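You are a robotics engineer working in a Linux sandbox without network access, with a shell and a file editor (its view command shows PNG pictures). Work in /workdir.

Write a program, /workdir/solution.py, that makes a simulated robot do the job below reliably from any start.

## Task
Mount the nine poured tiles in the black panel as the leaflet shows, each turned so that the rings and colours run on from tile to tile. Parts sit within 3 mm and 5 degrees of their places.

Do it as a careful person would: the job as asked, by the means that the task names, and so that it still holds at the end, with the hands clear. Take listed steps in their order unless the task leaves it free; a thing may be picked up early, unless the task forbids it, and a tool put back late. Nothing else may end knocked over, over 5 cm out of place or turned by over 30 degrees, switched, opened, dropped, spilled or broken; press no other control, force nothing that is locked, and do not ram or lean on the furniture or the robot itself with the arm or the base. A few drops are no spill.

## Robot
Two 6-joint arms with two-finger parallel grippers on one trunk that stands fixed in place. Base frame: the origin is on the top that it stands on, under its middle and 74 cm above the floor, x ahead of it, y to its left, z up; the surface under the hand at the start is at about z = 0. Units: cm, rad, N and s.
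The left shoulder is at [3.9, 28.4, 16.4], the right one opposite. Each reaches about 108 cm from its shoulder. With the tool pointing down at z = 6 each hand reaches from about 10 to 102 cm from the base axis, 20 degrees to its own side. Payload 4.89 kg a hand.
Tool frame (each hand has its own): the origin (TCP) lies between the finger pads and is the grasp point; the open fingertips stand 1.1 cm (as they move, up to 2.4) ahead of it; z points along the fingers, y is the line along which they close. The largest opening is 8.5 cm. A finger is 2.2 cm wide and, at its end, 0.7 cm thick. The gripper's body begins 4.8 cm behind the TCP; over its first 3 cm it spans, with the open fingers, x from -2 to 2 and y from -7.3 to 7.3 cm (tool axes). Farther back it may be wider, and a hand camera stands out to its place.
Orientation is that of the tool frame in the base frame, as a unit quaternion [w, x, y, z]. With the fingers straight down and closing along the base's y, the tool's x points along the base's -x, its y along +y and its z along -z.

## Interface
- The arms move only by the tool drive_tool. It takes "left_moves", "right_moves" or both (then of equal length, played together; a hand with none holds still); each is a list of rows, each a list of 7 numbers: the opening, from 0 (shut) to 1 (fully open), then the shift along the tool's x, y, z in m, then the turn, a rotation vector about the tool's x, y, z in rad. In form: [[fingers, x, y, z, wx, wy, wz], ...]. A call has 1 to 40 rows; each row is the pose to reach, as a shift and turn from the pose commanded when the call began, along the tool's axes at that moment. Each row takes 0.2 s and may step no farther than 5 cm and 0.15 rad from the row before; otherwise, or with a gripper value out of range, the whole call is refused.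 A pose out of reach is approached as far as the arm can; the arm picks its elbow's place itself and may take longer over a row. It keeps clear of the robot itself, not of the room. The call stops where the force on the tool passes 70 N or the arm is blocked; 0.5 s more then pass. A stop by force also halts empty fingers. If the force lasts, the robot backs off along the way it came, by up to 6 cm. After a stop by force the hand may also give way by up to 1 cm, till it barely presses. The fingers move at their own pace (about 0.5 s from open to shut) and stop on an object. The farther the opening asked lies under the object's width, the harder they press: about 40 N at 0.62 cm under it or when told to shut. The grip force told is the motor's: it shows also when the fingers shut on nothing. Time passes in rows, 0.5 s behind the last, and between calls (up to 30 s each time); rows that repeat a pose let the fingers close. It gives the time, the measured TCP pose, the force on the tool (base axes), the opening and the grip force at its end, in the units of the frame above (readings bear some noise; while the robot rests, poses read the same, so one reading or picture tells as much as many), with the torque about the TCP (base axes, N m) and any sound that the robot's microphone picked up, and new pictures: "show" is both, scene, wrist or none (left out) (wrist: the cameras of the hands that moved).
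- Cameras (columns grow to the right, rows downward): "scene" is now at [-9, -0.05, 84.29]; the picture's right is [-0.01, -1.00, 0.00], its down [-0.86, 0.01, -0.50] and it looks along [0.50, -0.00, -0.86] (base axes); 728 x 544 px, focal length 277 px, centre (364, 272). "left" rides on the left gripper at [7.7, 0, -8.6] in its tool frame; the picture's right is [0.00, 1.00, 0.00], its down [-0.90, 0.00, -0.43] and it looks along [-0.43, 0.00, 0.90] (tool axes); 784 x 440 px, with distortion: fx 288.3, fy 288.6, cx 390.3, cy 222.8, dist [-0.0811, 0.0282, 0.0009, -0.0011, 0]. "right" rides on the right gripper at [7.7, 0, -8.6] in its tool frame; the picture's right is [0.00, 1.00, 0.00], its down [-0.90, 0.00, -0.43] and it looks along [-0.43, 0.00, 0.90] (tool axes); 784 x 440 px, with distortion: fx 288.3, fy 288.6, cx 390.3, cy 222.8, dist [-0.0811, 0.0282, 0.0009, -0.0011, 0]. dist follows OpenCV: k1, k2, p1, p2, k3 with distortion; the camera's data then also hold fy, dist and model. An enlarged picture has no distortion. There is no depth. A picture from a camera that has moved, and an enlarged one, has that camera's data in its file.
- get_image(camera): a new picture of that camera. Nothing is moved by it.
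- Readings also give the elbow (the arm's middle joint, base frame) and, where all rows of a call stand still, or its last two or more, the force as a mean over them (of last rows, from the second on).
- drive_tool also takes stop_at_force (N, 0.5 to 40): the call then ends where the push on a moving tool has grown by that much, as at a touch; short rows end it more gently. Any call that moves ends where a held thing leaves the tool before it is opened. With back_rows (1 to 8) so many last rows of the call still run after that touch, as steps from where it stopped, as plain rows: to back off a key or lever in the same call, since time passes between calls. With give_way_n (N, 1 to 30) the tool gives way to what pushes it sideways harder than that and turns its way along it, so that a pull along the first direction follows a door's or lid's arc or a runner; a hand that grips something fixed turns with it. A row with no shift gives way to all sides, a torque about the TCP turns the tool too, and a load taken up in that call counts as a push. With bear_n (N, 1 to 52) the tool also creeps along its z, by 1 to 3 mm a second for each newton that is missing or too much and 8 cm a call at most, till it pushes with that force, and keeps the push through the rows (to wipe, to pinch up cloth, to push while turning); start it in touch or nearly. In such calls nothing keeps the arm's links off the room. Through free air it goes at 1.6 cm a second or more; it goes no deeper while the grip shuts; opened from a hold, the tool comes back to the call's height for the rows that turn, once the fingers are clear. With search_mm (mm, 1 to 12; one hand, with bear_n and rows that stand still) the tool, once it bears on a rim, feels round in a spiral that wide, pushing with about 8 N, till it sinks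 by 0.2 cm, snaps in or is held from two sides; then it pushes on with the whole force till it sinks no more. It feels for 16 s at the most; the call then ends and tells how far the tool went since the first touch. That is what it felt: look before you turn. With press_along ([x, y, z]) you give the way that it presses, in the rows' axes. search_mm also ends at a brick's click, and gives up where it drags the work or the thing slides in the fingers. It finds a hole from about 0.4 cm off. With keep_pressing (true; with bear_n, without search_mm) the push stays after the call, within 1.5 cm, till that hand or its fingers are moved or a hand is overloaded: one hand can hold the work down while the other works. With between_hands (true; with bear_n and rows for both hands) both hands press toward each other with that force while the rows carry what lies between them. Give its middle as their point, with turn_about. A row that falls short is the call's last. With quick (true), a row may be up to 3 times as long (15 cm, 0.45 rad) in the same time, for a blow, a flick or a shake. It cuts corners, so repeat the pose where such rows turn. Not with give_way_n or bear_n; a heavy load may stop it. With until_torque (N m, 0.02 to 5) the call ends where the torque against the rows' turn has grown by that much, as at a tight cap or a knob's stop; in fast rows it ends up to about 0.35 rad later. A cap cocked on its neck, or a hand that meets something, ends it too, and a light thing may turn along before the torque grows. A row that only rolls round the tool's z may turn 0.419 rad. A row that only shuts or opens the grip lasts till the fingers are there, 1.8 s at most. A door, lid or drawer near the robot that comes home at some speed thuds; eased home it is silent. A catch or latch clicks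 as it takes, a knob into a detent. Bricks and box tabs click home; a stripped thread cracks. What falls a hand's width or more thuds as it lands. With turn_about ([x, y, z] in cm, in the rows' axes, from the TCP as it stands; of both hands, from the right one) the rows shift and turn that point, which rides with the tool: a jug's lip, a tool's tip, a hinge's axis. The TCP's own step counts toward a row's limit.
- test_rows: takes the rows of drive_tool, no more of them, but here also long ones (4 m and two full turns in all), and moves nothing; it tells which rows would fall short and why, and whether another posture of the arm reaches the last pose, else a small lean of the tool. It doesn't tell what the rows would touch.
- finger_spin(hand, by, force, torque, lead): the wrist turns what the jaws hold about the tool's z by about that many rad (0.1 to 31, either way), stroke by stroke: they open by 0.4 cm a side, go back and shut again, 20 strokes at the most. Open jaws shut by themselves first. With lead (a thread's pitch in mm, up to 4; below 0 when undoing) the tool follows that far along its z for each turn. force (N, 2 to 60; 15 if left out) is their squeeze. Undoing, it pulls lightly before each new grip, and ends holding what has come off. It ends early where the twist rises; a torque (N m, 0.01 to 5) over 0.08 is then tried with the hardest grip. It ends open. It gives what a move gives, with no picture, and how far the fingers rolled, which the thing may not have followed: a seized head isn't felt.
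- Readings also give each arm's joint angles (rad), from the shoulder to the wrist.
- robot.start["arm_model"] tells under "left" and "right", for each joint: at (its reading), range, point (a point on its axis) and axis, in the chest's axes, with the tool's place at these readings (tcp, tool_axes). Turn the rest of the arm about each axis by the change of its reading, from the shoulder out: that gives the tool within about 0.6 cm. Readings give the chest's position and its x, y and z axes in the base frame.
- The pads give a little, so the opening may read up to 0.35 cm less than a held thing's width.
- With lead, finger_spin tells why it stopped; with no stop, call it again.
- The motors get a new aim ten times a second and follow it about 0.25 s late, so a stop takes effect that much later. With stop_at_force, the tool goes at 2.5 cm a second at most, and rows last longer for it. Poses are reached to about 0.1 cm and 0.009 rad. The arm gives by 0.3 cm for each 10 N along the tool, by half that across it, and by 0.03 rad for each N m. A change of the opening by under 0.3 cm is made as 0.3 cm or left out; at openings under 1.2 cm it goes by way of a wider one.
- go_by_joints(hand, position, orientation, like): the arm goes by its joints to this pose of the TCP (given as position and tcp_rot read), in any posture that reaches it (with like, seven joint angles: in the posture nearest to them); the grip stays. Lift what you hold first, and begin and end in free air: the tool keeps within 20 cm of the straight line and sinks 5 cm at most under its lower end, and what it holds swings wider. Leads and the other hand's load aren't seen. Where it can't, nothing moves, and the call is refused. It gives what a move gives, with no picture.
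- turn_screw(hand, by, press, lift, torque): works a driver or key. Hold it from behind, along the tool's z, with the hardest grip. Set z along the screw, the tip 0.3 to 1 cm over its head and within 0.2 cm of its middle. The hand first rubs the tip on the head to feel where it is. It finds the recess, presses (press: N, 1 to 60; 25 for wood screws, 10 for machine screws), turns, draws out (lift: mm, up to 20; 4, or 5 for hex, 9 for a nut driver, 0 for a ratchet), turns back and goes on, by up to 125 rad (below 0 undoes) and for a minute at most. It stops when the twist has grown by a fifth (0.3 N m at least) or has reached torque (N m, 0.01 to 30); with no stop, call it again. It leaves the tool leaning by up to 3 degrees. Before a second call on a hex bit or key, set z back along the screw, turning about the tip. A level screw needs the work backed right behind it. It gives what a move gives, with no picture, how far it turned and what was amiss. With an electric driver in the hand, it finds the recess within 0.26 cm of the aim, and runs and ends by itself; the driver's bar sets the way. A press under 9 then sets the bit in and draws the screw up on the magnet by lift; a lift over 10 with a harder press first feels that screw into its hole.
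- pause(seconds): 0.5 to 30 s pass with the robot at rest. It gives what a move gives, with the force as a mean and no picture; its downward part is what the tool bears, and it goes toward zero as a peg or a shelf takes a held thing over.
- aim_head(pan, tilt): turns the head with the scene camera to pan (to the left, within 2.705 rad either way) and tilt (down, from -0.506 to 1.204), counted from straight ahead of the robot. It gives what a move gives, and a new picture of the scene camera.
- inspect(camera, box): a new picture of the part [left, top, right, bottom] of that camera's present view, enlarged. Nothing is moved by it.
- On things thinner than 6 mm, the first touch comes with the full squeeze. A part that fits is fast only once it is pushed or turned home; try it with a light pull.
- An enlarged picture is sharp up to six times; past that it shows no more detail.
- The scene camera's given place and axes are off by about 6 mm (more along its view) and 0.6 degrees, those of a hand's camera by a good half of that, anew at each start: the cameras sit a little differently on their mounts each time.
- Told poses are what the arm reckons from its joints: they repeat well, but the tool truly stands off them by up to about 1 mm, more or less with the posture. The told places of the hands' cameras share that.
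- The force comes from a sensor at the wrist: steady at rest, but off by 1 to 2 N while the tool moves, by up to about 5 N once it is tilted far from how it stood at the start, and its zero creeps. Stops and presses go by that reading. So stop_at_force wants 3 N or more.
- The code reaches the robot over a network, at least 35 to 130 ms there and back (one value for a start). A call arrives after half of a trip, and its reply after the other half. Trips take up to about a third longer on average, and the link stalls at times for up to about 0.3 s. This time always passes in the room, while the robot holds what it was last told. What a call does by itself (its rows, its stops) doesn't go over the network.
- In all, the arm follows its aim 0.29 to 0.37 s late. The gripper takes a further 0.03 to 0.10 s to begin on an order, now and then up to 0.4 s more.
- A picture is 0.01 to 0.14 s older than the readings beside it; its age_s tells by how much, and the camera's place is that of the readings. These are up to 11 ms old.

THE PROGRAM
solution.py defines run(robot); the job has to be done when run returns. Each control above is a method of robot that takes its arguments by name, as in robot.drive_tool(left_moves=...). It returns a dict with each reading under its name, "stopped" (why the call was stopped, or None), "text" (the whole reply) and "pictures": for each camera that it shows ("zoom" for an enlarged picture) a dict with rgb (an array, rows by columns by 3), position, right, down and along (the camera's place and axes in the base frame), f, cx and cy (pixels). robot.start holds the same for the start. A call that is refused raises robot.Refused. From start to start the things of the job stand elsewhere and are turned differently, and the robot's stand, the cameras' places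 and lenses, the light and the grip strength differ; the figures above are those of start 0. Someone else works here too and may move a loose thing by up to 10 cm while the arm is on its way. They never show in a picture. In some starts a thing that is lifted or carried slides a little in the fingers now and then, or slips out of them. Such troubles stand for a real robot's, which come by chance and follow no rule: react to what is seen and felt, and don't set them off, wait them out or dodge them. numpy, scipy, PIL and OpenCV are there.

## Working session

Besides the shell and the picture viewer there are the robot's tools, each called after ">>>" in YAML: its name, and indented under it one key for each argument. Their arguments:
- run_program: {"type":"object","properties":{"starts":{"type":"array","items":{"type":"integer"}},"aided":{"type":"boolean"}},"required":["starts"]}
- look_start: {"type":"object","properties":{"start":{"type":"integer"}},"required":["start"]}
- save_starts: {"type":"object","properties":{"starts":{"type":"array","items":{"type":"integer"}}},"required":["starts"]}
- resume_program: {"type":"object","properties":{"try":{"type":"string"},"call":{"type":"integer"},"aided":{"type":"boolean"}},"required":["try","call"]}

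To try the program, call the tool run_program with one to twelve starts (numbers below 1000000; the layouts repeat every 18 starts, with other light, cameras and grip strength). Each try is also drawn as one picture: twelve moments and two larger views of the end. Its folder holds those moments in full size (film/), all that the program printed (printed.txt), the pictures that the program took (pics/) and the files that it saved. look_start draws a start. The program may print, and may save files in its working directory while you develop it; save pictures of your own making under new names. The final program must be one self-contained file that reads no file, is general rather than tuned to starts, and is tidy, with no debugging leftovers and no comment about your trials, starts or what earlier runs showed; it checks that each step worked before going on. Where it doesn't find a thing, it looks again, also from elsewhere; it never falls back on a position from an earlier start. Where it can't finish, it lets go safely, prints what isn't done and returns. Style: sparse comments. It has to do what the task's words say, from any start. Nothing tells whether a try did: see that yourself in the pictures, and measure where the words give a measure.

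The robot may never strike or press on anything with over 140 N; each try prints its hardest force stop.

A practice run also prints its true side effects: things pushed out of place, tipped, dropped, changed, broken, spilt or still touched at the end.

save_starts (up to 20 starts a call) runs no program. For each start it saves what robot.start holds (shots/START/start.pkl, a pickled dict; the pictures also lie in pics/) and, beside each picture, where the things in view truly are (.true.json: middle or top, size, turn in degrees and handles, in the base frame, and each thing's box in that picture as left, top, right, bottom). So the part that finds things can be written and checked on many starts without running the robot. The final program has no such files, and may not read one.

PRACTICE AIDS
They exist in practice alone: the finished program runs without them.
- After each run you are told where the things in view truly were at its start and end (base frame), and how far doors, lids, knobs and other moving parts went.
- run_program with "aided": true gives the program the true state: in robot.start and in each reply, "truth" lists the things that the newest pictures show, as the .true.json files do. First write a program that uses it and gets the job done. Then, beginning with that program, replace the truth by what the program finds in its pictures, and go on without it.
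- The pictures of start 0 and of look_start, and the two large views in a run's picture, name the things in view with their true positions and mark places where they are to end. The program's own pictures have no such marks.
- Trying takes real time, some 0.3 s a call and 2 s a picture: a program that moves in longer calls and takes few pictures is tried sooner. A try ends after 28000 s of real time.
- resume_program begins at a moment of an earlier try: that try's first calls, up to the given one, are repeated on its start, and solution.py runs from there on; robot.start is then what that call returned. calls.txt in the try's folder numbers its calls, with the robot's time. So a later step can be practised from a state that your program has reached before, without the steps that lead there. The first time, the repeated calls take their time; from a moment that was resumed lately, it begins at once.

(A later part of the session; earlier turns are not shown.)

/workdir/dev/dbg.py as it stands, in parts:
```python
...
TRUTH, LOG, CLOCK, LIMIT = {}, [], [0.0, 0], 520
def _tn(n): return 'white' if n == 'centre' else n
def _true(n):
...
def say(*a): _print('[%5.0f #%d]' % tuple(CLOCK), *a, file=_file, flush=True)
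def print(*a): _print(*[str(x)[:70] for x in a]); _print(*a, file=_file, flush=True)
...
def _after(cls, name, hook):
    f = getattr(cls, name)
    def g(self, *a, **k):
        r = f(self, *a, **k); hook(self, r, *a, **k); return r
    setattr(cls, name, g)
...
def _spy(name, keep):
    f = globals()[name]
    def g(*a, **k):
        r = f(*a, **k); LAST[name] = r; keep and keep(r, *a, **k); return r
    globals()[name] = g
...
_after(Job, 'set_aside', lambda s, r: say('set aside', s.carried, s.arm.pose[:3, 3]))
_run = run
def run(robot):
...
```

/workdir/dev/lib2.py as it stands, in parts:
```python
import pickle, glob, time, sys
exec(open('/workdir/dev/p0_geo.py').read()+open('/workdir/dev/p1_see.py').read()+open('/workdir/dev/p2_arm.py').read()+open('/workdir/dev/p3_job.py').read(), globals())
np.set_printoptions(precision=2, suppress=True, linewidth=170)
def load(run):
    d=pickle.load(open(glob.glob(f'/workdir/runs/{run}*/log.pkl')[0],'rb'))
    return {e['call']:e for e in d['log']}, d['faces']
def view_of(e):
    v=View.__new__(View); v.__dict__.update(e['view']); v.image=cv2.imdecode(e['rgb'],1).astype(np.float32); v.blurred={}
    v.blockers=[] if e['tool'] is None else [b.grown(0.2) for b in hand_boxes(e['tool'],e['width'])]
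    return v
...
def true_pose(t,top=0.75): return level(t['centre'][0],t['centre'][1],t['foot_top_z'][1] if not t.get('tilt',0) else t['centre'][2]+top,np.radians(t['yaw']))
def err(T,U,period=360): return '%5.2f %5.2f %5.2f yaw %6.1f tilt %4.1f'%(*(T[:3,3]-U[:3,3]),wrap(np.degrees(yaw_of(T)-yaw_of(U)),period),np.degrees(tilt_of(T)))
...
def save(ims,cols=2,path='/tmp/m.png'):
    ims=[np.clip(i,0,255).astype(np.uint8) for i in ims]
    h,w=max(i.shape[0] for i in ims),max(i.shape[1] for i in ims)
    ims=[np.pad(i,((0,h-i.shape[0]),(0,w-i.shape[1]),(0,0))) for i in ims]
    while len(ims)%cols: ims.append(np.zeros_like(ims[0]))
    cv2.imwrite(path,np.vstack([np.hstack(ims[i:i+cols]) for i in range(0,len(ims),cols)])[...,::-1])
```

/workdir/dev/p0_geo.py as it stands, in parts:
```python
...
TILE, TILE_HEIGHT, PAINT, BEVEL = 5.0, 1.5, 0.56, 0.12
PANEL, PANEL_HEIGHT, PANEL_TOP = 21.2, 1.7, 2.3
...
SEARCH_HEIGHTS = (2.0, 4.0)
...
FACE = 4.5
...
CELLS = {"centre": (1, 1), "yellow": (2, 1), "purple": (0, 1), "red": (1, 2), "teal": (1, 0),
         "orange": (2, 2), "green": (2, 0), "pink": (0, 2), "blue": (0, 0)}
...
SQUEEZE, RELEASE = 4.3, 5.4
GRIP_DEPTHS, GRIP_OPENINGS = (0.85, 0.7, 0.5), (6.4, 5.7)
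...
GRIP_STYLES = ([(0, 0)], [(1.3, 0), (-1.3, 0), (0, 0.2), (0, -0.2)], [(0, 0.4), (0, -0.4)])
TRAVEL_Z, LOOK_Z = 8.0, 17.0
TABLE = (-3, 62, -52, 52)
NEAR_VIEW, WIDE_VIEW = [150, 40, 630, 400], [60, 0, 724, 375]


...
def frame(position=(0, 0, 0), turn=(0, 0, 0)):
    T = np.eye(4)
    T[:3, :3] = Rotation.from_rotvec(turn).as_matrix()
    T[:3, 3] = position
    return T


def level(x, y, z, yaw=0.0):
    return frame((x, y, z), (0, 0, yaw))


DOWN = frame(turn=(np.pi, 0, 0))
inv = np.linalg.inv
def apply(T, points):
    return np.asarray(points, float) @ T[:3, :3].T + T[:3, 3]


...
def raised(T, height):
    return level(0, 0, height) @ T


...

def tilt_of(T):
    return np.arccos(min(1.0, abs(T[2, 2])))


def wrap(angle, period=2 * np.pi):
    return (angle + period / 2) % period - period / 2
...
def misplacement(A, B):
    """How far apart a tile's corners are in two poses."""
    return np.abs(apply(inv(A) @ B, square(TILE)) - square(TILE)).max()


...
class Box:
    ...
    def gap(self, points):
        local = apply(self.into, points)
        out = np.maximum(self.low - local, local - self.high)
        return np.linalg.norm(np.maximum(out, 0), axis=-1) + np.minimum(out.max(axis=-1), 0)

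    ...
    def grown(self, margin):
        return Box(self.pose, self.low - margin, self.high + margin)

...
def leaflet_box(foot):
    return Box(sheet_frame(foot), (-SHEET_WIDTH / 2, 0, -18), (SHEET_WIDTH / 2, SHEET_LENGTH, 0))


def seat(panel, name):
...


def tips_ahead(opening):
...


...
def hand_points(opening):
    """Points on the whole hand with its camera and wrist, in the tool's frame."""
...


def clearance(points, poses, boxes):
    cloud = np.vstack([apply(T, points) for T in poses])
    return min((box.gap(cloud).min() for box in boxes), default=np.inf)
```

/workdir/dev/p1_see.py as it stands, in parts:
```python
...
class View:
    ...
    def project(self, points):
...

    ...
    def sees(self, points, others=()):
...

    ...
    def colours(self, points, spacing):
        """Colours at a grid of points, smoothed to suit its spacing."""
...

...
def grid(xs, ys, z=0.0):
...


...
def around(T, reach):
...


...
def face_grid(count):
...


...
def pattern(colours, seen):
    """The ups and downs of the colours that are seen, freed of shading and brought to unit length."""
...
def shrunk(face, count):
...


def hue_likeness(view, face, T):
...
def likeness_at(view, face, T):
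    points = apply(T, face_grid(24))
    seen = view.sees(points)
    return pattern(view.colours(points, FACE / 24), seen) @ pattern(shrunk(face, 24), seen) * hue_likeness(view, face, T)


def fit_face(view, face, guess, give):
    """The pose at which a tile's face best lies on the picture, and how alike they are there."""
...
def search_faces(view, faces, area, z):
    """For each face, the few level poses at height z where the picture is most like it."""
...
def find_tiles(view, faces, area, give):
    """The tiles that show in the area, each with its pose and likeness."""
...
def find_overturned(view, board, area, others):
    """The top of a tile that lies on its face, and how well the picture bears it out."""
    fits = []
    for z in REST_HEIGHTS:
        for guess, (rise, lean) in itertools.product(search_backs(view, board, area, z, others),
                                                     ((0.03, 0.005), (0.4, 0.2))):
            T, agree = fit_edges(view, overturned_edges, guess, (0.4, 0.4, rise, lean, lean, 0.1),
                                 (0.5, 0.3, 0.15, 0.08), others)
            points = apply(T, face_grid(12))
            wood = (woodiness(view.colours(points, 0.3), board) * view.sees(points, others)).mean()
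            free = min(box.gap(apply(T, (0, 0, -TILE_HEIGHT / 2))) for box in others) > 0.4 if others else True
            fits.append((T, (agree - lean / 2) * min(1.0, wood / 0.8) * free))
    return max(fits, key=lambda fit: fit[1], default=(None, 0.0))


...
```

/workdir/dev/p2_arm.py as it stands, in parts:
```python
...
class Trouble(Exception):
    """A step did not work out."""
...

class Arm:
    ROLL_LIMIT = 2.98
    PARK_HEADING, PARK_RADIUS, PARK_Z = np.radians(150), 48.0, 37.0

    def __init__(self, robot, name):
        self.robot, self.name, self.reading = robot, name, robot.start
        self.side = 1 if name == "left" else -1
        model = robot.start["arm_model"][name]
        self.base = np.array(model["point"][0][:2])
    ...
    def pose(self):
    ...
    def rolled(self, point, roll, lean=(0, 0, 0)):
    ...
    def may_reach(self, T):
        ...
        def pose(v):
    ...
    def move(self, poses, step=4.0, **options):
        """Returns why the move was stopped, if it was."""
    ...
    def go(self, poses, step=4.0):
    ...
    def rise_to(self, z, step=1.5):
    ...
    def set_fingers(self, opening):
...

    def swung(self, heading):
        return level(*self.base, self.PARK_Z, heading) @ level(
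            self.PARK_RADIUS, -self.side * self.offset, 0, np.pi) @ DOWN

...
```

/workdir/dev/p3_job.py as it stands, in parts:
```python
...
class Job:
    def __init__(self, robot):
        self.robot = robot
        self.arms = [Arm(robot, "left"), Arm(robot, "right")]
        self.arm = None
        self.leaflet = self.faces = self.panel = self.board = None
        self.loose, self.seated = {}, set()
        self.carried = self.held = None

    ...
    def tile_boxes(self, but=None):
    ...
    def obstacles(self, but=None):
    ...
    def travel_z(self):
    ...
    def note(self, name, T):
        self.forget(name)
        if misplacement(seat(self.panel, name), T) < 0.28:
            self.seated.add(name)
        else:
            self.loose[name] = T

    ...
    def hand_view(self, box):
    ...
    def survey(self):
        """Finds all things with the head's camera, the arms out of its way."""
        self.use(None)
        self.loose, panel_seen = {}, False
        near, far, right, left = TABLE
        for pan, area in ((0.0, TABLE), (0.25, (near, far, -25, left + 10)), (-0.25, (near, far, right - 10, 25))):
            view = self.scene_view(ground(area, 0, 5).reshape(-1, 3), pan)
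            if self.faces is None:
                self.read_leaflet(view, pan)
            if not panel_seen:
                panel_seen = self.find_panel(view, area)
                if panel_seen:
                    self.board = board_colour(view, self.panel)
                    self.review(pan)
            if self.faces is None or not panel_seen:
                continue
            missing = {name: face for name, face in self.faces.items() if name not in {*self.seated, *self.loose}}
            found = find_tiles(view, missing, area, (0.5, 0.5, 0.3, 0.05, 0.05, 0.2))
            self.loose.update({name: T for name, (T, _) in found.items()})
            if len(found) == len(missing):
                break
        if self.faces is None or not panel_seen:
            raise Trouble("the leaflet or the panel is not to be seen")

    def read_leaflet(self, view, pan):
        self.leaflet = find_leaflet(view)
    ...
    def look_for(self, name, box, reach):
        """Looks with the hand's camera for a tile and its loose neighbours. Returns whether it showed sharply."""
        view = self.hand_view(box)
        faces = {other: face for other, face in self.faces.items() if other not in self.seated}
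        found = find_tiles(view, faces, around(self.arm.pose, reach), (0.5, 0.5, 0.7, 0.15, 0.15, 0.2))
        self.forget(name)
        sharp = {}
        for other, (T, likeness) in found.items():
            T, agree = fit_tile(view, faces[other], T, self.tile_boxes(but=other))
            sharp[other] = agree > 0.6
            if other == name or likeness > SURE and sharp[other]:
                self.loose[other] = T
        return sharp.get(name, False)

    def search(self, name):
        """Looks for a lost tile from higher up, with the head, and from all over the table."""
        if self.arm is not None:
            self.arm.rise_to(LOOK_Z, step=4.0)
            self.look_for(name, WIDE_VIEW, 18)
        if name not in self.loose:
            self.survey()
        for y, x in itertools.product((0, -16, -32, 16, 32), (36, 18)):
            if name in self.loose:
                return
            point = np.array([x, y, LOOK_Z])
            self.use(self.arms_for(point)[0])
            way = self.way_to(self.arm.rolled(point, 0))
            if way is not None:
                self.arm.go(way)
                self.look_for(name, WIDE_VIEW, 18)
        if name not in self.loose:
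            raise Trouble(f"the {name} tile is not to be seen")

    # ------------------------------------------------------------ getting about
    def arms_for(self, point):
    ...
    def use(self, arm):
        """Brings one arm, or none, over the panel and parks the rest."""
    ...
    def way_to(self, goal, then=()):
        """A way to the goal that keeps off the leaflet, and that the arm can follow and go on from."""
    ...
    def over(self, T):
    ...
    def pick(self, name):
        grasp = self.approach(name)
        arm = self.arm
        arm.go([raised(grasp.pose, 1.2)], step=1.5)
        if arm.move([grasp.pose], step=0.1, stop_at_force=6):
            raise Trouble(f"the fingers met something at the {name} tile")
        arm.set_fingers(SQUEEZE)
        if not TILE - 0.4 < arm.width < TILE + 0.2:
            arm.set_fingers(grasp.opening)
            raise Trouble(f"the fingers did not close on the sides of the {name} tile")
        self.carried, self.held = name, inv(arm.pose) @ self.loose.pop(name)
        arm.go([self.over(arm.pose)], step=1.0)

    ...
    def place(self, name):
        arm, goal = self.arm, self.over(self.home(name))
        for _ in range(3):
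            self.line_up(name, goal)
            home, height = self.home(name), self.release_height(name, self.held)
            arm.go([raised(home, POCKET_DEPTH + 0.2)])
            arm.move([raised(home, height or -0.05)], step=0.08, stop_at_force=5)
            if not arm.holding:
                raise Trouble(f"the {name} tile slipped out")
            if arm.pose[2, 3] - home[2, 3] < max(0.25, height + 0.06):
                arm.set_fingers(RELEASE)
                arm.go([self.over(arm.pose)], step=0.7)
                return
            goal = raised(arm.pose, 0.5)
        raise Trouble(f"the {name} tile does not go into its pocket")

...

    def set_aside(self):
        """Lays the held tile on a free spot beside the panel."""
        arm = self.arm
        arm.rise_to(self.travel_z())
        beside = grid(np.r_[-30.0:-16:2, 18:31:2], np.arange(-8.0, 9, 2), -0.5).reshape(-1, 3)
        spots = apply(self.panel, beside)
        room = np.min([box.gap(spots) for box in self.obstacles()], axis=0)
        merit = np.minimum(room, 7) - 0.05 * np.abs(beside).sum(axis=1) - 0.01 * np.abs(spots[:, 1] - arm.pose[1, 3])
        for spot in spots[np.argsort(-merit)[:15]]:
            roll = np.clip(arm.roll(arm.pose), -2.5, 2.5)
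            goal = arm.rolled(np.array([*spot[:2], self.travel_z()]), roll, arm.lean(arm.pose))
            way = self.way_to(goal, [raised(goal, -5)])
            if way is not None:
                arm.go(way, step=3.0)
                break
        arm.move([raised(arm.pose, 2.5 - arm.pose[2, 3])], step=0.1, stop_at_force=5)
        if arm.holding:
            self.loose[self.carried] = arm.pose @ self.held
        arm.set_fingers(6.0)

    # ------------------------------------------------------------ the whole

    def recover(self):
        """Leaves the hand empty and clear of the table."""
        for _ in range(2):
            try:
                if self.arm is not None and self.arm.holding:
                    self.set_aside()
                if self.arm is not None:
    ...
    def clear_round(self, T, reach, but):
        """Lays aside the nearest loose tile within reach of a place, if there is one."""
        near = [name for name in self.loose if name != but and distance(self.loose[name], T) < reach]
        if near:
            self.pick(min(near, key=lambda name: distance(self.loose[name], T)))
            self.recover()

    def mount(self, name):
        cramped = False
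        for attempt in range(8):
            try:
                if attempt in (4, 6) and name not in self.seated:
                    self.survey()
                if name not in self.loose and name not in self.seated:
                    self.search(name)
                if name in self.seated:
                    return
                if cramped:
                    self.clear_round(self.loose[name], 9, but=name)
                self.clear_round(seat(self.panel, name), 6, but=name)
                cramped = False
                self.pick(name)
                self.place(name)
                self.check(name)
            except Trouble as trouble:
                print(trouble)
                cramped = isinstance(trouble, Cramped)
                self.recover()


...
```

```bash
cd /workdir/dev; python3 - <<'E'
s=open('p0_geo.py').read()
s=s.replace('''def tilt_of(T):
    return np.arccos(min(1.0, abs(T[2, 2])))


''','')
s=s.replace('''TRAVEL_Z, LOOK_Z = 8.0, 17.0
''','''TRAVEL_Z, LOOK_Z = 8.0, 17.0
TURNING_LEAN, TURNING_LIFT = np.radians(50), 2.4
WRIST = (0, 0, -24)
''')
s=s.replace('''def clearance(points''','''def quarter_turns(middle):
    """The tool's poses that stand a lying tile on a flank, and those that lay it over from there.

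    middle is at the tile's centre, turned like a tool that points down."""
    def tool(turn, lean, lift):
        tips = middle @ frame(turn=(0, turn, 0)) @ frame((0, 0, -0.35), (0, lean, 0))
        return raised(tips @ level(0, 0, -tips_ahead(TILE)), lift)

    standing, stages = (TILE - TILE_HEIGHT) / 2, []
    for start, before, after in ((0, 0, standing), (np.pi / 2, standing, 0)):
        lean, turns = TURNING_LEAN - start, start - np.linspace(0, np.pi / 2, 4)
        swing = [tool(turn, lean, TURNING_LIFT) for turn in turns]
        stages.append([tool(turns[0], lean, before), *swing, tool(turns[-1], lean, after)])
    return stages


def clearance(points''')
open('p0_geo.py','w').write(s)

s=open('p1_see.py').read()
s=s.replace('''            free = min(box.gap(apply(T, (0, 0, -TILE_HEIGHT / 2))) for box in others) > 0.4 if others else True
            fits.append((T, (agree - lean / 2) * min(1.0, wood / 0.8) * free))
    return max(fits, key=lambda fit: fit[1], default=(None, 0.0))
''','''            if clearance([(0, 0, -TILE_HEIGHT / 2)], [T], others) > 0.4:
                fits.append((T, (agree - lean / 2) * min(1.0, wood / 0.8)))
    return max(fits, key=lambda fit: fit[1], default=(None, 0.0))
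''')
s=s.replace('''    return pattern(view.colours(points, FACE / 24), seen) @ pattern(shrunk(face, 24), seen) * hue_likeness(view, face, T)
''','''    shown, wanted = pattern(view.colours(points, FACE / 24), seen), pattern(shrunk(face, 24), seen)
    return shown @ wanted * hue_likeness(view, face, T)
''')
open('p1_see.py','w').write(s)

s=open('p2_arm.py').read()
s=s.replace('''class Arm:''','''class Lost(Trouble):
    """A tile shows nowhere on the table."""


class Arm:''')
s=s.replace('''    def swung(self''','''    def grip(self):
        before = self.opening
        self.set_fingers(SQUEEZE)
        if not TILE - 0.4 < self.width < TILE + 0.2:
            self.set_fingers(before)
            raise Trouble("the fingers did not close on a tile's sides")

    def lower_to(self, T, step=0.1):
        """Goes down to the pose or to a touch. Returns why it was stopped, if it was."""
        return self.move([T], step, stop_at_force=5)

    def swung(self''')
open('p2_arm.py','w').write(s)

s=open('p3_job.py').read()
def rep(a,b):
    global s
    assert s.count(a)==1,a
    s=s.replace(a,b)
rep('''        self.loose, self.seated = {}, set()
''','''        self.loose, self.seated, self.faceless = {}, set(), set()
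''')
rep('''        if misplacement(seat(self.panel, name), T) < 0.28:''','''        if misplacement(seat(self.panel, name), T) < 0.28 and name not in self.faceless:''')
rep('''            raise Trouble("the leaflet or the panel is not to be seen")
''','''            raise Trouble("the leaflet or the panel is not to be seen")
        self.faceless = set(CELLS) - {*self.seated, *self.loose}
''')
rep('''        view = self.hand_view(box)
        faces = {other: face for other, face in self.faces.items() if other not in self.seated}
        found = find_tiles(view, faces, around(self.arm.pose, reach), (0.5, 0.5, 0.7, 0.15, 0.15, 0.2))
''','''        view, area = self.hand_view(box), around(self.arm.pose, reach)
        faces = {other: face for other, face in self.faces.items() if other not in self.seated}
        found = find_tiles(view, faces, area, (0.5, 0.5, 0.7, 0.15, 0.15, 0.2))
''')
rep('''                self.loose[other] = T
        return sharp.get(name, False)
''','''                self.loose[other] = T
                self.faceless.discard(other)
        if name in self.faceless:
            others = [tile.grown(0.2) for tile in self.tile_boxes()] + [leaflet_box(self.leaflet)]
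            T, score = find_overturned(view, self.board, area, others)
            if score > 0.7:
                self.loose[name], sharp[name] = T, True
        return sharp.get(name, False)
''')
rep('''        if self.arm is not None:
            self.arm.rise_to(LOOK_Z, step=4.0)
''','''        places = [(x, y) for y in (0, -16, -32, 16, 32) for x in (36, 18)]
        if self.arm is not None:
            places.insert(0, self.arm.pose[:2, 3])
            self.arm.rise_to(LOOK_Z, step=4.0)
''')
rep('''        for y, x in itertools.product((0, -16, -32, 16, 32), (36, 18)):
            if name in self.loose:
                return
            point = np.array([x, y, LOOK_Z])
            self.use(self.arms_for(point)[0])
            way = self.way_to(self.arm.rolled(point, 0))
            if way is not None:
                self.arm.go(way)
                self.look_for(name, WIDE_VIEW, 18)
        if name not in self.loose:
            raise Trouble(f"the {name} tile is not to be seen")
''','''        for place, roll in itertools.product(places, (0, 2.0)):
            if name in self.loose:
                return
            point = np.array([*place, LOOK_Z])
            self.use(self.arms_for(point)[0])
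            way = self.way_to(self.arm.rolled(point, roll * self.arm.side))
            if way is not None:
                self.arm.go(way)
                self.look_for(name, WIDE_VIEW, 18)
        if name not in self.loose:
            raise Lost(f"the {name} tile is not to be seen")
''')
rep('''        if arm.move([grasp.pose], step=0.1, stop_at_force=6):
            raise Trouble(f"the fingers met something at the {name} tile")
        arm.set_fingers(SQUEEZE)
        if not TILE - 0.4 < arm.width < TILE + 0.2:
            arm.set_fingers(grasp.opening)
            raise Trouble(f"the fingers did not close on the sides of the {name} tile")
''','''        if arm.move([grasp.pose], step=0.1, stop_at_force=6):
            raise Trouble(f"the fingers met something at the {name} tile")
        arm.grip()
''')
rep('''            arm.move([raised(home, height or -0.05)], step=0.08, stop_at_force=5)
''','''            arm.lower_to(raised(home, height or -0.05), step=0.08)
''')
a=s.index('    def set_aside(self):'); b=s.index('    # ------------------------------------------------------------ the whole')
s=s[:a]+'''    # ------------------------------------------------------------ setting things right

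    def free_spots(self):
        """Where a tile's centre could lie beside the panel, the roomiest and nearest places first."""
        beside = grid(np.r_[-30.0:-16:2, 18:31:2], np.arange(-8.0, 9, 2), TILE_HEIGHT / 2 - PANEL_HEIGHT).reshape(-1, 3)
        spots = apply(self.panel, beside)
        room = np.min([box.gap(spots) for box in self.obstacles()], axis=0)
        way = 0.05 * np.abs(beside).sum(axis=1) + 0.01 * np.abs(spots[:, 1] - self.arm.pose[1, 3])
        return [spots[i] for i in np.argsort(way - np.minimum(room, 7)) if room[i] > 4]

    def set_aside(self):
        """Lays the held tile on a free spot."""
        arm = self.arm
        arm.rise_to(self.travel_z())
        for spot in self.free_spots()[:15]:
            roll = np.clip(arm.roll(arm.pose), -2.5, 2.5)
            goal = arm.rolled(np.array([*spot[:2], self.travel_z()]), roll, arm.lean(arm.pose))
            way = self.way_to(goal, [raised(goal, -5)])
            if way is not None:
                arm.go(way, step=3.0)
                break
        arm.lower_to(raised(arm.pose, 2.5 - arm.pose[2, 3]))
        if arm.holding:
            self.loose[self.carried] = arm.pose @ self.held
        arm.set_fingers(6.0)

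    def plan_turning(self, centre):
        """The tool's pose that lays the held tile where the hand can lean to both sides, and the way there."""
        arm, points = self.arm, hand_points(GRIP_OPENINGS[0])
        for spot, roll in itertools.product(self.free_spots(), (np.pi / 2, -np.pi / 2)):
            middle = arm.rolled(spot, roll)
            poses = [middle @ inv(centre), *itertools.chain(*quarter_turns(middle))]
            if (arm.may_reach(middle) and clearance([WRIST], poses, [leaflet_box(self.leaflet)]) > 20
                    and clearance(points, poses, self.obstacles()) > 0.6):
                way = self.way_to(self.over(poses[0]), poses)
                if way is not None:
                    return poses[0], way
        raise Trouble("there is no room to turn a tile over")

    def turn_up(self, name):
        """Turns a tile that lies on its face over, without letting it fall."""
        self.pick(name)
        arm = self.arm
        centre = max((self.held @ level(0, 0, -TILE_HEIGHT / 2, k * np.pi / 2) @ DOWN for k in range(4)), key=np.trace)
        down, way = self.plan_turning(centre)
        arm.go(way + [raised(down, 1.0)], step=3.0)
        if not arm.lower_to(raised(down, -1.0)) or not arm.holding:
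            raise Trouble(f"the {name} tile did not come to rest")
        middle = arm.pose @ centre
        arm.set_fingers(GRIP_OPENINGS[0])
        for take, *swing, leave in quarter_turns(middle):
            arm.go([take])
            arm.grip()
            arm.go(swing, step=1.0)
            arm.lower_to(raised(leave, -0.5))
            arm.set_fingers(GRIP_OPENINGS[0])
        arm.rise_to(self.travel_z())
        self.loose[name] = raised(middle @ DOWN, TILE_HEIGHT / 2)
        self.faceless.discard(name)

'''+s[b:]
rep('''                cramped = False
                self.pick(name)
''','''                cramped = False
                if name in self.faceless:
                    self.turn_up(name)
                self.pick(name)
''')
rep('''                cramped = isinstance(trouble, Cramped)
                self.recover()
''','''                self.recover()
                cramped = isinstance(trouble, Cramped)
                if isinstance(trouble, Lost):
                    return
''')
open('p3_job.py','w').write(s)

s=open('dbg.py').read()
s=s.replace("def _tn(n)","def tilt_of(T): return np.arccos(min(1.0, abs(T[2, 2])))\ndef _tn(n)")
s=s.replace("_run = run","""_spy('find_overturned', lambda r, *a: say('  overturned', r[0] is not None and r[0][:3, 3], r[0] is not None and round(np.degrees(tilt_of(r[0]))), 'score %.2f' % r[1], [(m, t['centre'], t['tilt']) for m, t in TRUTH.items() if 'poured' in t['name'] and t['tilt'] > 60]))
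_after(Job, 'plan_turning', lambda s, r, c: say('turning', s.arm.name, r[0][:3, 3], 'roll %.2f' % s.arm.roll(r[0])))
_after(Job, 'turn_up', lambda s, r, n: say('TURNED', n))
_run = run""")
open('dbg.py','w').write(s)
s=open('lib2.py').read()
s=s.replace("def load(run)","def tilt_of(T): return np.arccos(min(1.0, abs(T[2, 2])))\ndef load(run)")
open('lib2.py','w').write(s)
E
cat > flip.py <<'E'

# ======== provoked flips (development only): some tiles are first turned onto their faces
LIMIT = 900
_FLIPPED, _mount = set(), Job.mount
def _flip_mount(self, name):
    k = int(abs(self.robot.start['left_position'][0]) * 100)
    if name not in _FLIPPED and (list(CELLS).index(name) + k) % 3 == 0 and name in self.loose:
        _FLIPPED.add(name)
        try:
            self.turn_up(name)
        except Trouble as t:
            print('FLIP FAILED', t); self.recover()
        self.arm.go([self.arm.rolled(self.arm.pose[:3, 3], self.arm.roll(self.arm.pose))])
        self.robot.inspect(camera=self.arm.name, box=WIDE_VIEW); t = TRUTH[_tn(name)]
        say('FLIPPED', name, t['centre'], t['foot_top_z'], 'tilt', t['tilt'])
    _mount(self, name)
Job.mount = _flip_mount
E
./build.sh dbg.py flip.py; awk 'length>120{print FILENAME": "FNR}' p*.py
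```

```text
1390 ../solution.py
```

>>> run_program:
  starts: [204,205]
  aided: true

```text
start 204: the program ran to its end; ended at 1186 s after 583 calls; force stops 0; side effects: none; picture: runs/023_start204/film.png
truly, at the start (base frame, cm): mounting panel middle [30.2, -3.4, 1.5], turned -88.0 degrees; blue poured tile middle [23.2, 24.1, 1.4], turned 96.0 degrees; purple poured tile middle [42.6, -30.6, 1.4], turned 85.0 degrees; pink poured tile middle [33.3, 30.9, 1.4], turned -175.0 degrees; teal poured tile middle [45.7, -5.2, 1.4], turned -122.0 degrees; white poured tile middle [9.2, -12.7, 0.8], turned -55.0 degrees; red poured tile middle [44.6, 18.4, 1.4], turned -127.0 degrees; green poured tile middle [27.0, -37.9, 1.4], turned -24.0 degrees; yellow poured tile middle [31.1, 13.7, 1.4], turned 95.0 degrees; orange poured tile middle [32.3, -20.3, 1.4], turned -86.0 degrees; leaflet middle [62.8, -1.0, 13.3], turned -90.0 degrees; tile work board middle [33.4, -3.2, 0.3], turned -88.0 degrees
truly, at the end (base frame, cm): mounting panel middle [30.2, -3.4, 1.5], turned -88.0 degrees; blue poured tile middle [36.4, 3.2, 2.6], turned -88.0 degrees; purple poured tile middle [36.5, -3.2, 2.6], turned -88.0 degrees; pink poured tile middle [36.9, -9.5, 2.6], turned -88.0 degrees; teal poured tile middle [29.9, 3.0, 2.6], turned -88.0 degrees; white poured tile middle [10.4, -4.1, 0.8], turned -54.0 degrees; red poured tile middle [30.5, -9.8, 2.6], turned -88.0 degrees; green poured tile middle [23.6, 2.9, 2.6], turned -88.0 degrees; yellow poured tile middle [23.9, -3.6, 2.6], turned -88.0 degrees; orange poured tile middle [24.1, -10.1, 2.6], turned -88.0 degrees
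truly, parts that move: teal mailer tuck flap turns from 90 (shut) to 0 (open) degrees: -0 at the start, -0 to -0 on the way, -0 at the end; teal mailer lid turns from 90 (shut) to 0 (open) degrees: -0 at the start, -0 to -0 on the way, -0 at the end; teal mailer left lid wing turns from 90 (shut) to 0 (open) degrees: 0 at the start, 0 to 0 on the way, 0 at the end; teal mailer right lid wing turns from 90 (shut) to 0 (open) degrees: 0 at the start, 0 to 0 on the way, 0 at the end; teal mailer back wall turns from 90 (shut) to 0 (open) degrees: -0 at the start, -0 to -0 on the way, -0 at the end; teal mailer right back ear turns from 90 (shut) to 0 (open) degrees: 0 at the start, 0 to 0 on the way, 0 at the end; teal mailer left inner wall turns from 90 (shut) to 0 (open) degrees: 0 at the start, 0 to 0 on the way, 0 at the end; teal mailer left wall top turns from 90 (shut) to 0 (open) degrees: 0 at the start, 0 to 0 on the way, 0 at the end
the centre tile is not where it was
the centre tile is not where it was
the centre tile is not where it was
the centre tile is not where it was
the centre tile is not where it was
the centre tile is not where it was
the centre tile is not where it was
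the centre tile is not where it was
the yellow tile is not where it was
the teal tile is not where it was
the pink tile is not where it was
the centre tile is not where it was
the centre tile is not where it was
the centre tile is not where it was
the centre tile is not where it was
the centre tile is not where it was
the centre tile is not where it was
the centre tile is not where it was
the centre tile is not where it was
Not mounted: centre

start 205: the program ran to its end; ended at 920 s after 507 calls; force stops 0; side effects: none; picture: runs/023_start205/film.png
truly, at the start (base frame, cm): mounting panel middle [30.8, 1.6, 1.5], turned -92.0 degrees; blue poured tile middle [19.7, 28.6, 1.4], turned 166.0 degrees; purple poured tile middle [40.0, -29.3, 1.4], turned -143.0 degrees; pink poured tile middle [37.6, 32.6, 1.4], turned 43.0 degrees; teal poured tile middle [38.9, -14.0, 1.4], turned -87.0 degrees; white poured tile middle [14.5, -12.5, 1.1], turned 120.0 degrees; red poured tile middle [44.1, 17.9, 1.4], turned -89.0 degrees; green poured tile middle [20.3, -24.0, 1.4], turned 131.0 degrees; yellow poured tile middle [26.7, 17.6, 1.4], turned 7.0 degrees; orange poured tile middle [31.8, -15.4, 1.4], turned -90.0 degrees; leaflet middle [62.8, -1.0, 13.3], turned -90.0 degrees; tile work board middle [34.0, 1.5, 0.3], turned -92.0 degrees
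truly, at the end (base frame, cm): mounting panel middle [30.8, 1.6, 1.5], turned -92.0 degrees; blue poured tile middle [37.4, 7.8, 2.6], turned -91.0 degrees; purple poured tile middle [37.1, 1.5, 2.6], turned -92.0 degrees; pink poured tile middle [37.1, -5.0, 2.6], turned -91.0 degrees; teal poured tile middle [31.0, 7.9, 2.6], turned -91.0 degrees; white poured tile middle [30.8, 1.5, 2.6], turned -91.0 degrees; red poured tile middle [30.7, -4.8, 2.6], turned -92.0 degrees; green poured tile middle [24.6, 8.1, 2.6], turned -91.0 degrees; yellow poured tile middle [24.4, 1.8, 2.6], turned -92.0 degrees; orange poured tile middle [24.3, -4.6, 2.6], turned -91.0 degrees
truly, parts that move: teal mailer tuck flap turns from 90 (shut) to 0 (open) degrees: -0 at the start, -0 to -0 on the way, -0 at the end; teal mailer lid turns from 90 (shut) to 0 (open) degrees: -0 at the start, -0 to -0 on the way, -0 at the end; teal mailer right lid wing turns from 90 (shut) to 0 (open) degrees: 0 at the start, 0 to 0 on the way, 0 at the end; teal mailer back wall turns from 90 (shut) to 0 (open) degrees: -0 at the start, -0 to -0 on the way, -0 at the end; teal mailer right back ear turns from 90 (shut) to 0 (open) degrees: 0 at the start, 0 to 0 on the way, 0 at the end
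the yellow tile is not where it was
the teal tile is not where it was
the left arm did not arrive: stopped in row 6 (left hand): the held th
the orange tile is not where it was
the pink tile is not where it was
the left arm did not arrive: stopped in row 5 (left hand): the held th
All nine tiles are mounted.
```

```bash
cd /workdir; grep -v "no way" runs/023_start204/debug.txt | cut -c1-190 | head -50; grep -c "no way" runs/023_start204/debug.txt;  grep "no way" runs/023_start204/debug.txt | head -5 | cut -c1-200
```

```text
[   22 #10] survey [] panel err(-0.90 0.89 0.20 yaw 0.1 tilt 0.7/0) centre(8,-12,2.0)0.98 yellow(30,15,2.0)0.94 purple(42,-30,1.9)0.95 red(44,19,2.0)0.95 teal(45,-4,2.0)0.96 orange(32,-20,2.
[   58 #25] mount [-0.1  -0.36 -1.08] [-0.22 -0.17 -0.  ] miss 0.028 err(0.03 -0.07 0.00 yaw 0.2 tilt 0.0/0)
[   58 #25] balance left [1.25 1.23 1.23] [112.74 122.93 123.67]
[   58 #26] plan centre left open 6.4 room 5.13 cost 0.03 roll 0.33 held [0.   0.   1.24] lean [-0. -0. -0.] way 4
[   64 #28] look centre err(0.08 -0.17 -0.06 yaw 0.5 tilt 0.3/0) {'centre': 0.98} agree 0.83
[   64 #29] plan centre left open 6.4 room 3.86 cost 0.01 roll 0.25 held [0.   0.   1.24] lean [ 0.  0. -0.] way 1
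[   68 #31] look centre NOT FOUND {} agree 0.00
the centre tile is not where it was
[   72 #33] look centre err(0.07 -0.19 -0.04 yaw 0.5 tilt 0.2/0) {'centre': 0.86} agree 0.75
[   72 #34] plan centre left open 6.4 room 3.91 cost 0.00 roll 0.25 held [-0.    0.    1.24] lean [ 0.  0. -0.] way 2
[   77 #36] look centre NOT FOUND {} agree 0.00
the centre tile is not where it was
[   81 #38] look centre err(0.08 -0.17 -0.04 yaw 0.6 tilt 0.2/0) {'centre': 0.86} agree 0.82
[   81 #39] plan centre left open 6.4 room 3.90 cost 0.00 roll 0.25 held [-0.    0.    1.24] lean [ 0.  0. -0.] way 2
[   87 #41] look centre NOT FOUND {} agree 0.00
the centre tile is not where it was
[   91 #43] look centre err(0.08 -0.19 -0.04 yaw 0.9 tilt 0.2/0) {'centre': 0.85} agree 0.75
[   91 #44] plan centre left open 6.4 room 3.91 cost 0.00 roll 0.25 held [0.   0.   1.24] lean [ 0.  0. -0.] way 2
[   97 #46] look centre NOT FOUND {} agree 0.00
the centre tile is not where it was
[  117 #55] survey [] panel err(-0.90 0.89 0.20 yaw 0.1 tilt 0.7/0) centre(10,-3,1.9)0.95 yellow(30,15,2.0)0.94 purple(42,-30,2.0)0.95 red(44,19,2.0)0.95 teal(45,-4,2.0)0.96 orange(32,-20,1.
[  136 #60] plan centre left open 6.4 room 3.87 cost 0.03 roll 0.26 held [ 0.   -0.    1.24] lean [-0.01  0.08  0.  ] way 3
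[  138 #62] look centre NOT FOUND {} agree 0.00
the centre tile is not where it was
[  142 #64] look centre err(0.06 -0.24 -0.03 yaw 1.2 tilt 0.1/0) {'centre': 0.84} agree 0.82
[  142 #65] plan centre left open 6.4 room 3.95 cost 0.00 roll 0.26 held [0.   0.   1.24] lean [ 0.  0. -0.] way 2
[  147 #67] look centre NOT FOUND {} agree 0.00
the centre tile is not where it was
[  166 #75] survey [] panel err(-0.90 0.89 0.19 yaw 0.1 tilt 0.7/0) centre(10,-3,1.9)0.95 yellow(30,15,2.0)0.94 purple(42,-30,2.0)0.95 red(44,19,2.0)0.95 teal(45,-4,2.0)0.96 orange(32,-20,2.
[  184 #80] plan centre left open 6.4 room 3.89 cost 0.03 roll 0.26 held [ 0.   -0.    1.24] lean [-0.01  0.08  0.  ] way 3
[  186 #82] look centre NOT FOUND {} agree 0.00
the centre tile is not where it was
[  190 #84] look centre err(0.08 -0.21 -0.03 yaw 0.9 tilt 0.1/0) {'centre': 0.84} agree 0.78
[  190 #85] plan centre left open 6.4 room 3.93 cost 0.00 roll 0.25 held [ 0.   -0.    1.24] lean [ 0.  0. -0.] way 2
[  196 #87] look centre NOT FOUND {} agree 0.00
the centre tile is not where it was
[  196 #88] plan yellow left open 6.4 room 2.77 cost 0.03 roll 0.56 held [ 0.   -0.    1.24] lean [ 0.01  0.01 -0.  ] way 4
[  201 #90] look yellow err(0.04 -0.11 -0.03 yaw 0.1 tilt 0.1/0) {'yellow': 0.94, 'blue': 0.97} agree 0.90
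[  201 #91] plan yellow left open 6.4 room 1.73 cost 0.00 roll 0.57 held [0.   0.   1.24] lean [-0.  0.  0.] way 1
[  210 #94]   guarded None z 3.32 F [-0.7, -0.6, 0.1] w 6.43
[  215 #97] turning left [29.54 14.53  3.35] roll 1.56
[  221 #99]   guarded stopped in row 13 (left hand): the force on the tool changed by as much as was asked; the commanded pose now l z 3.35 F [-0.7, -0.2, 0.7] w 4.99
[  234 #104]   guarded stopped in row 8 (left hand): the force on the tool changed by as much as was asked; the commanded pose now li z 4.86 F [-0.6, -1.0, 2.3] w 4.99
[  249 #109]   guarded None z 4.26 F [-1.3, -1.0, 1.4] w 4.99
[  252 #110]   guarded stopped in row 13 (left hand): the force on the tool changed by as much as was asked; the commanded pose now l z 3.27 F [-1.0, -1.3, 2.1] w 4.99
[  256 #112] TURNED yellow
[  258 #114] FLIPPED yellow [29.6, 14.5, 1.4] [0.6, 2.1] tilt 180
[  258 #115] plan yellow left open 6.4 room 4.28 cost 0.00 roll 1.58 held [-0.   -0.    1.24] lean [ 0.  0. -0.] way 1
[  260 #117] look yellow NOT FOUND {} agree 0.00
the yellow tile is not where it was
0
```

```bash
cd /workdir; grep -v "no way" runs/023_start205/debug.txt | grep -A22 -m1 "turning" | cut -c1-170; grep -h "FLIPPED\|overturned\|TURNED" runs/023_start20[45]/debug.txt | cut -c1-140
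```

```text
[  102 #55] turning left [31.39 19.59  3.38] roll 1.57
[  107 #57]   guarded stopped in row 13 (left hand): the force on the tool changed by as much as was asked; the commanded pose now l z 3.36 F [-0.4, 0.1, 0.4] w 4.99
[  119 #62]   guarded stopped in row 9 (left hand): the force on the tool changed by as much as was asked; the commanded pose now li z 4.73 F [-0.3, -0.2, 2.2] w 4.99
[  132 #67]   guarded None z 4.29 F [0.0, -0.2, 0.2] w 4.99
[  135 #68]   guarded stopped in row 11 (left hand): the force on the tool changed by as much as was asked; the commanded pose now l z 3.45 F [-0.6, -0.2, 2.3] w 4.96
[  138 #70] TURNED yellow
[  140 #72] FLIPPED yellow [31.5, 19.5, 1.4] [0.6, 2.1] tilt 180
[  140 #73] plan yellow left open 6.4 room 2.68 cost 0.16 roll 0.00 held [-0.    0.    1.24] lean [-0.01  0.    0.  ] way 3
[  144 #75] look yellow NOT FOUND {} agree 0.00
the yellow tile is not where it was
[  147 #77] look yellow NOT FOUND {'red': 0.97, 'pink': 0.98} agree 0.00
[  166 #85] review 1 0.07/0.97 agree 0.90
[  176 #89] survey ['centre'] panel err(0.14 0.35 -0.79 yaw 0.9 tilt 0.2/0) purple(40,-29,1.9)0.00 red(44,18,1.9)0.00 teal(39,-14,1.9)0.00 orange(32,-15,1.9)0.00 green(21
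[  192 #96]   overturned [31.55 19.41  2.12] 0 score 1.00 [('yellow', [31.5, 19.5, 1.4], 180)]
[  192 #96] look yellow err(0.05 -0.09 -0.03 yaw 89.8 tilt 0.1/180) {'red': 0.97, 'pink': 0.98} agree 0.00
[  192 #97] plan yellow left open 6.4 room 2.56 cost 0.00 roll 0.00 held [0.   0.   1.24] lean [-0. -0. -0.] way 2
[  199 #99]   overturned [31.55 19.4   2.12] 0 score 0.95 [('yellow', [31.5, 19.5, 1.4], 180)]
[  199 #99] look yellow err(0.05 -0.10 -0.03 yaw 89.7 tilt 0.2/180) {} agree 0.00
[  199 #100] plan yellow left open 6.4 room 2.55 cost 0.00 roll 0.00 held [-0.    0.    1.24] lean [-0. -0. -0.] way 1
[  208 #103]   guarded None z 3.34 F [-0.2, 0.2, 0.4] w 6.37
[  212 #106] turning left [31.46 19.6   3.31] roll 1.57
[  219 #108]   guarded stopped in row 12 (left hand): the force on the tool changed by as much as was asked; the commanded pose now l z 3.35 F [1.0, 0.9, 0.3] w 4.96
[  230 #113]   guarded stopped in row 8 (left hand): the force on the tool changed by as much as was asked; the commanded pose now li z 4.92 F [-0.5, -0.7, 1.9] w 4.99
[  256 #112] TURNED yellow
[  258 #114] FLIPPED yellow [29.6, 14.5, 1.4] [0.6, 2.1] tilt 180
[  314 #138]   overturned [29.66 14.38  2.11] 0 score 1.00 [('yellow', [29.6, 14.5, 1.4], 180)]
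[  323 #141]   overturned [29.67 14.35  2.12] 0 score 0.93 [('yellow', [29.6, 14.5, 1.4], 180)]
[  379 #163] TURNED yellow
[  576 #269] TURNED teal
[  578 #271] FLIPPED teal [27.7, 14.5, 1.4] [0.6, 2.1] tilt 180
[  636 #295]   overturned [27.8  14.35  2.11] 0 score 1.00 [('teal', [27.7, 14.5, 1.4], 180)]
[  645 #298]   overturned [27.8  14.34  2.1 ] 0 score 1.00 [('teal', [27.7, 14.5, 1.4], 180)]
[  700 #320] TURNED teal
[  845 #405] TURNED pink
[  847 #407] FLIPPED pink [29.5, 14.5, 1.4] [0.6, 2.1] tilt 180
[  895 #431]   overturned [29.62 14.4   2.12] 0 score 1.00 [('pink', [29.5, 14.5, 1.4], 180)]
[  903 #434]   overturned [29.62 14.38  2.14] 0 score 0.97 [('pink', [29.5, 14.5, 1.4], 180)]
[  959 #456] TURNED pink
[  138 #70] TURNED yellow
[  140 #72] FLIPPED yellow [31.5, 19.5, 1.4] [0.6, 2.1] tilt 180
[  192 #96]   overturned [31.55 19.41  2.12] 0 score 1.00 [('yellow', [31.5, 19.5, 1.4], 180)]
[  199 #99]   overturned [31.55 19.4   2.12] 0 score 0.95 [('yellow', [31.5, 19.5, 1.4], 180)]
[  250 #121] TURNED yellow
[  428 #226] TURNED teal
[  430 #228] FLIPPED teal [27.3, 19.7, 1.4] [0.6, 2.1] tilt 180
[  480 #252]   overturned [27.41 19.61  2.12] 0 score 1.00 [('teal', [27.3, 19.7, 1.4], 180)]
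[  488 #255]   overturned [27.42 19.6   2.11] 0 score 0.93 [('teal', [27.3, 19.7, 1.4], 180)]
[  537 #277] TURNED teal
[  689 #381] TURNED pink
[  691 #383] FLIPPED pink [31.2, 19.2, 1.4] [0.6, 2.1] tilt 180
[  735 #407]   overturned [31.23 19.16  2.11] 0 score 1.00 [('pink', [31.2, 19.2, 1.4], 180)]
[  741 #410]   overturned [31.23 19.18  2.14] 0 score 0.88 [('pink', [31.2, 19.2, 1.4], 180)]
[  770 #426]   overturned [31.51 19.46  2.11] 0 score 1.00 [('pink', [31.5, 19.6, 1.4], 180)]
[  777 #429]   overturned [31.51 19.52  2.12] 0 score 0.88 [('pink', [31.5, 19.6, 1.4], 180)]
[  826 #451] TURNED pink
```

```bash
cd /workdir/dev; cat > t29.py <<'E'
from lib2 import *
L,F=load('023_start204')
ims=[]
for c in (28,31,33):
    e=L[c]; v=view_of(e); U=true_pose(e['truth']['white'])
    for z in SEARCH_HEIGHTS:
        g=search_faces(v,{'centre':F['centre']},around(e['tool'],11),z)['centre']
        print(c,z,[(err(T,U)) for T in g])
    T,l=fit_face(v,F['centre'],U,(0.5, 0.5, 0.7, 0.15, 0.15, 0.2)); print('  from truth',err(T,U),round(l,2),'hue',round(hue_likeness(v,F['centre'],T),2),'seen',v.sees(apply(T,face_grid(24))).mean())
    ims.append(cv2.resize(v.image,(640,int(640*v.image.shape[0]/v.image.shape[1]))))
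ims.append(cv2.resize(F['centre'],(300,300))[::-1])
save(ims,2)
E
python3 t29.py
```

```text
28 2.0 ['-0.31 -0.27  0.50 yaw    4.0 tilt  0.0']
28 4.0 ['-1.15 -0.27  2.50 yaw    4.0 tilt  0.0']
  from truth  0.01 -0.17  0.07 yaw    0.5 tilt  0.9 0.98 hue 0.99 seen 1.0
31 2.0 [' 0.32  0.06  0.50 yaw   24.0 tilt  0.0']
31 4.0 ['-0.24  0.90  2.50 yaw   34.0 tilt  0.0']
  from truth  0.36 -0.34 -0.36 yaw   -0.2 tilt 29.0 0.52 hue 0.84 seen 1.0
33 2.0 [' 0.02  0.05  0.50 yaw    4.0 tilt  0.0']
33 4.0 ['-0.26  0.61  2.50 yaw    4.0 tilt  0.0']
  from truth  0.19 -0.27 -0.43 yaw   -0.6 tilt 10.0 0.86 hue 0.98 seen 1.0
```

View /tmp/m.png

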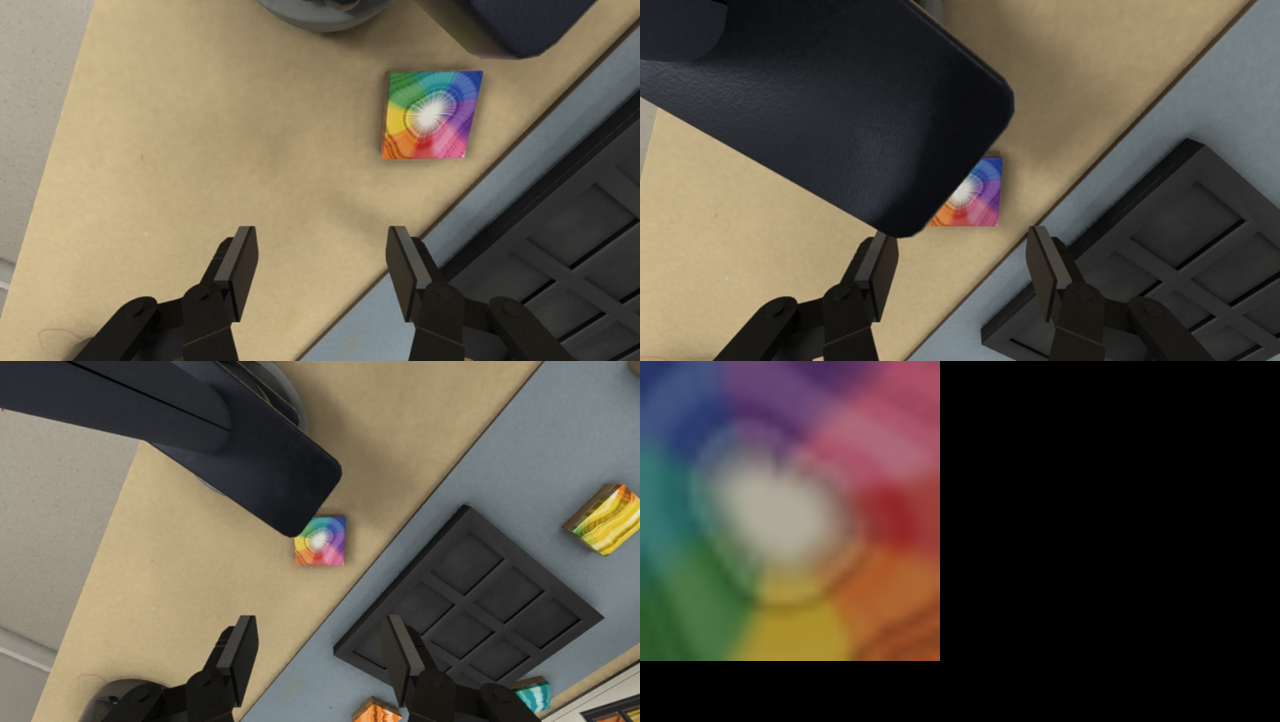

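```bash
cd /workdir/dev; cat > t30.py <<'E'
from lib2 import *
# find logged hand views which show the post, from several sides
cands=[]
for d in sorted(glob.glob('/workdir/runs/02[0-3]*/log.pkl')):
    run=d.split('/')[-2]; L,F=load(run)
    for c,e in L.items():
        if e['tool'] is None or c<26: continue
        v=View.__new__(View); v.__dict__.update(e['view']); v.blockers=[]
        P=np.array([[6,0,10],[0,0,2],[6,2,8],[6,-2,8.]])
        loc=apply(v.into,P)
        if (loc[:,2]>3).all() and v.sees(P).all(): cands.append((run,c,v.eye.round(0)))
print(len(cands))
seen=[]
for r,c,eye in cands:
    if all(np.linalg.norm(eye-s)>6 for s in seen): seen.append(eye); print(r,c,eye)
E
python3 t30.py
```

```text
92
020_start11 29 [12.  3. 17.]
020_start119 33 [ 1. -4. 16.]
020_start124 27 [ 5.  6. 17.]
021_start200 42 [24.  9. 26.]
021_start200 281 [14.  6. 26.]
021_start200 303 [22. -1. 25.]
021_start200 328 [12. 21. 26.]
021_start201 222 [ 19. -16.  25.]
023_start204 33 [ 6.  2. 26.]
023_start204 199 [25. -8. 26.]
023_start204 276 [34. 10. 26.]
```

```bash
cd /workdir/dev; cat > t31.py <<'E'
from lib2 import *
views=[('020_start11',29),('020_start119',33),('020_start124',27),('021_start200',281),('021_start200',328),('021_start201',222),('023_start204',33),('023_start204',31),('023_start204',199)]
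boxes=eval(sys.argv[1]) if len(sys.argv)>1 else []
ims=[]
for r,c in views:
    L,F=load(r); v=view_of(L[c]); im=(255*(v.image/255)**.6).astype(np.uint8); k=480/im.shape[1]; im=cv2.resize(im,None,fx=k,fy=k,interpolation=cv2.INTER_AREA)
    for lo,hi in boxes:
        lo,hi=np.array(lo,float),np.array(hi,float)
        for ax in range(3):
            for s in itertools.product((0,1),repeat=2):
                a=np.where(np.insert(s,ax,0),hi,lo); b=np.where(np.insert(s,ax,1),hi,lo)
                P=np.linspace(a,b,60); P=P[apply(v.into,P)[:,2]>1.5]
                if len(P)>1: cv2.polylines(im,[np.clip(v.project(P)*k,-3000,3000).astype(np.int32)],False,(255,0,0),1,cv2.LINE_AA)
    ims.append(im)
save(ims,3)
E
python3 t31.py "[((-6,-2.5,6),(8,2.5,10))]"
```

```text
(no output)
```

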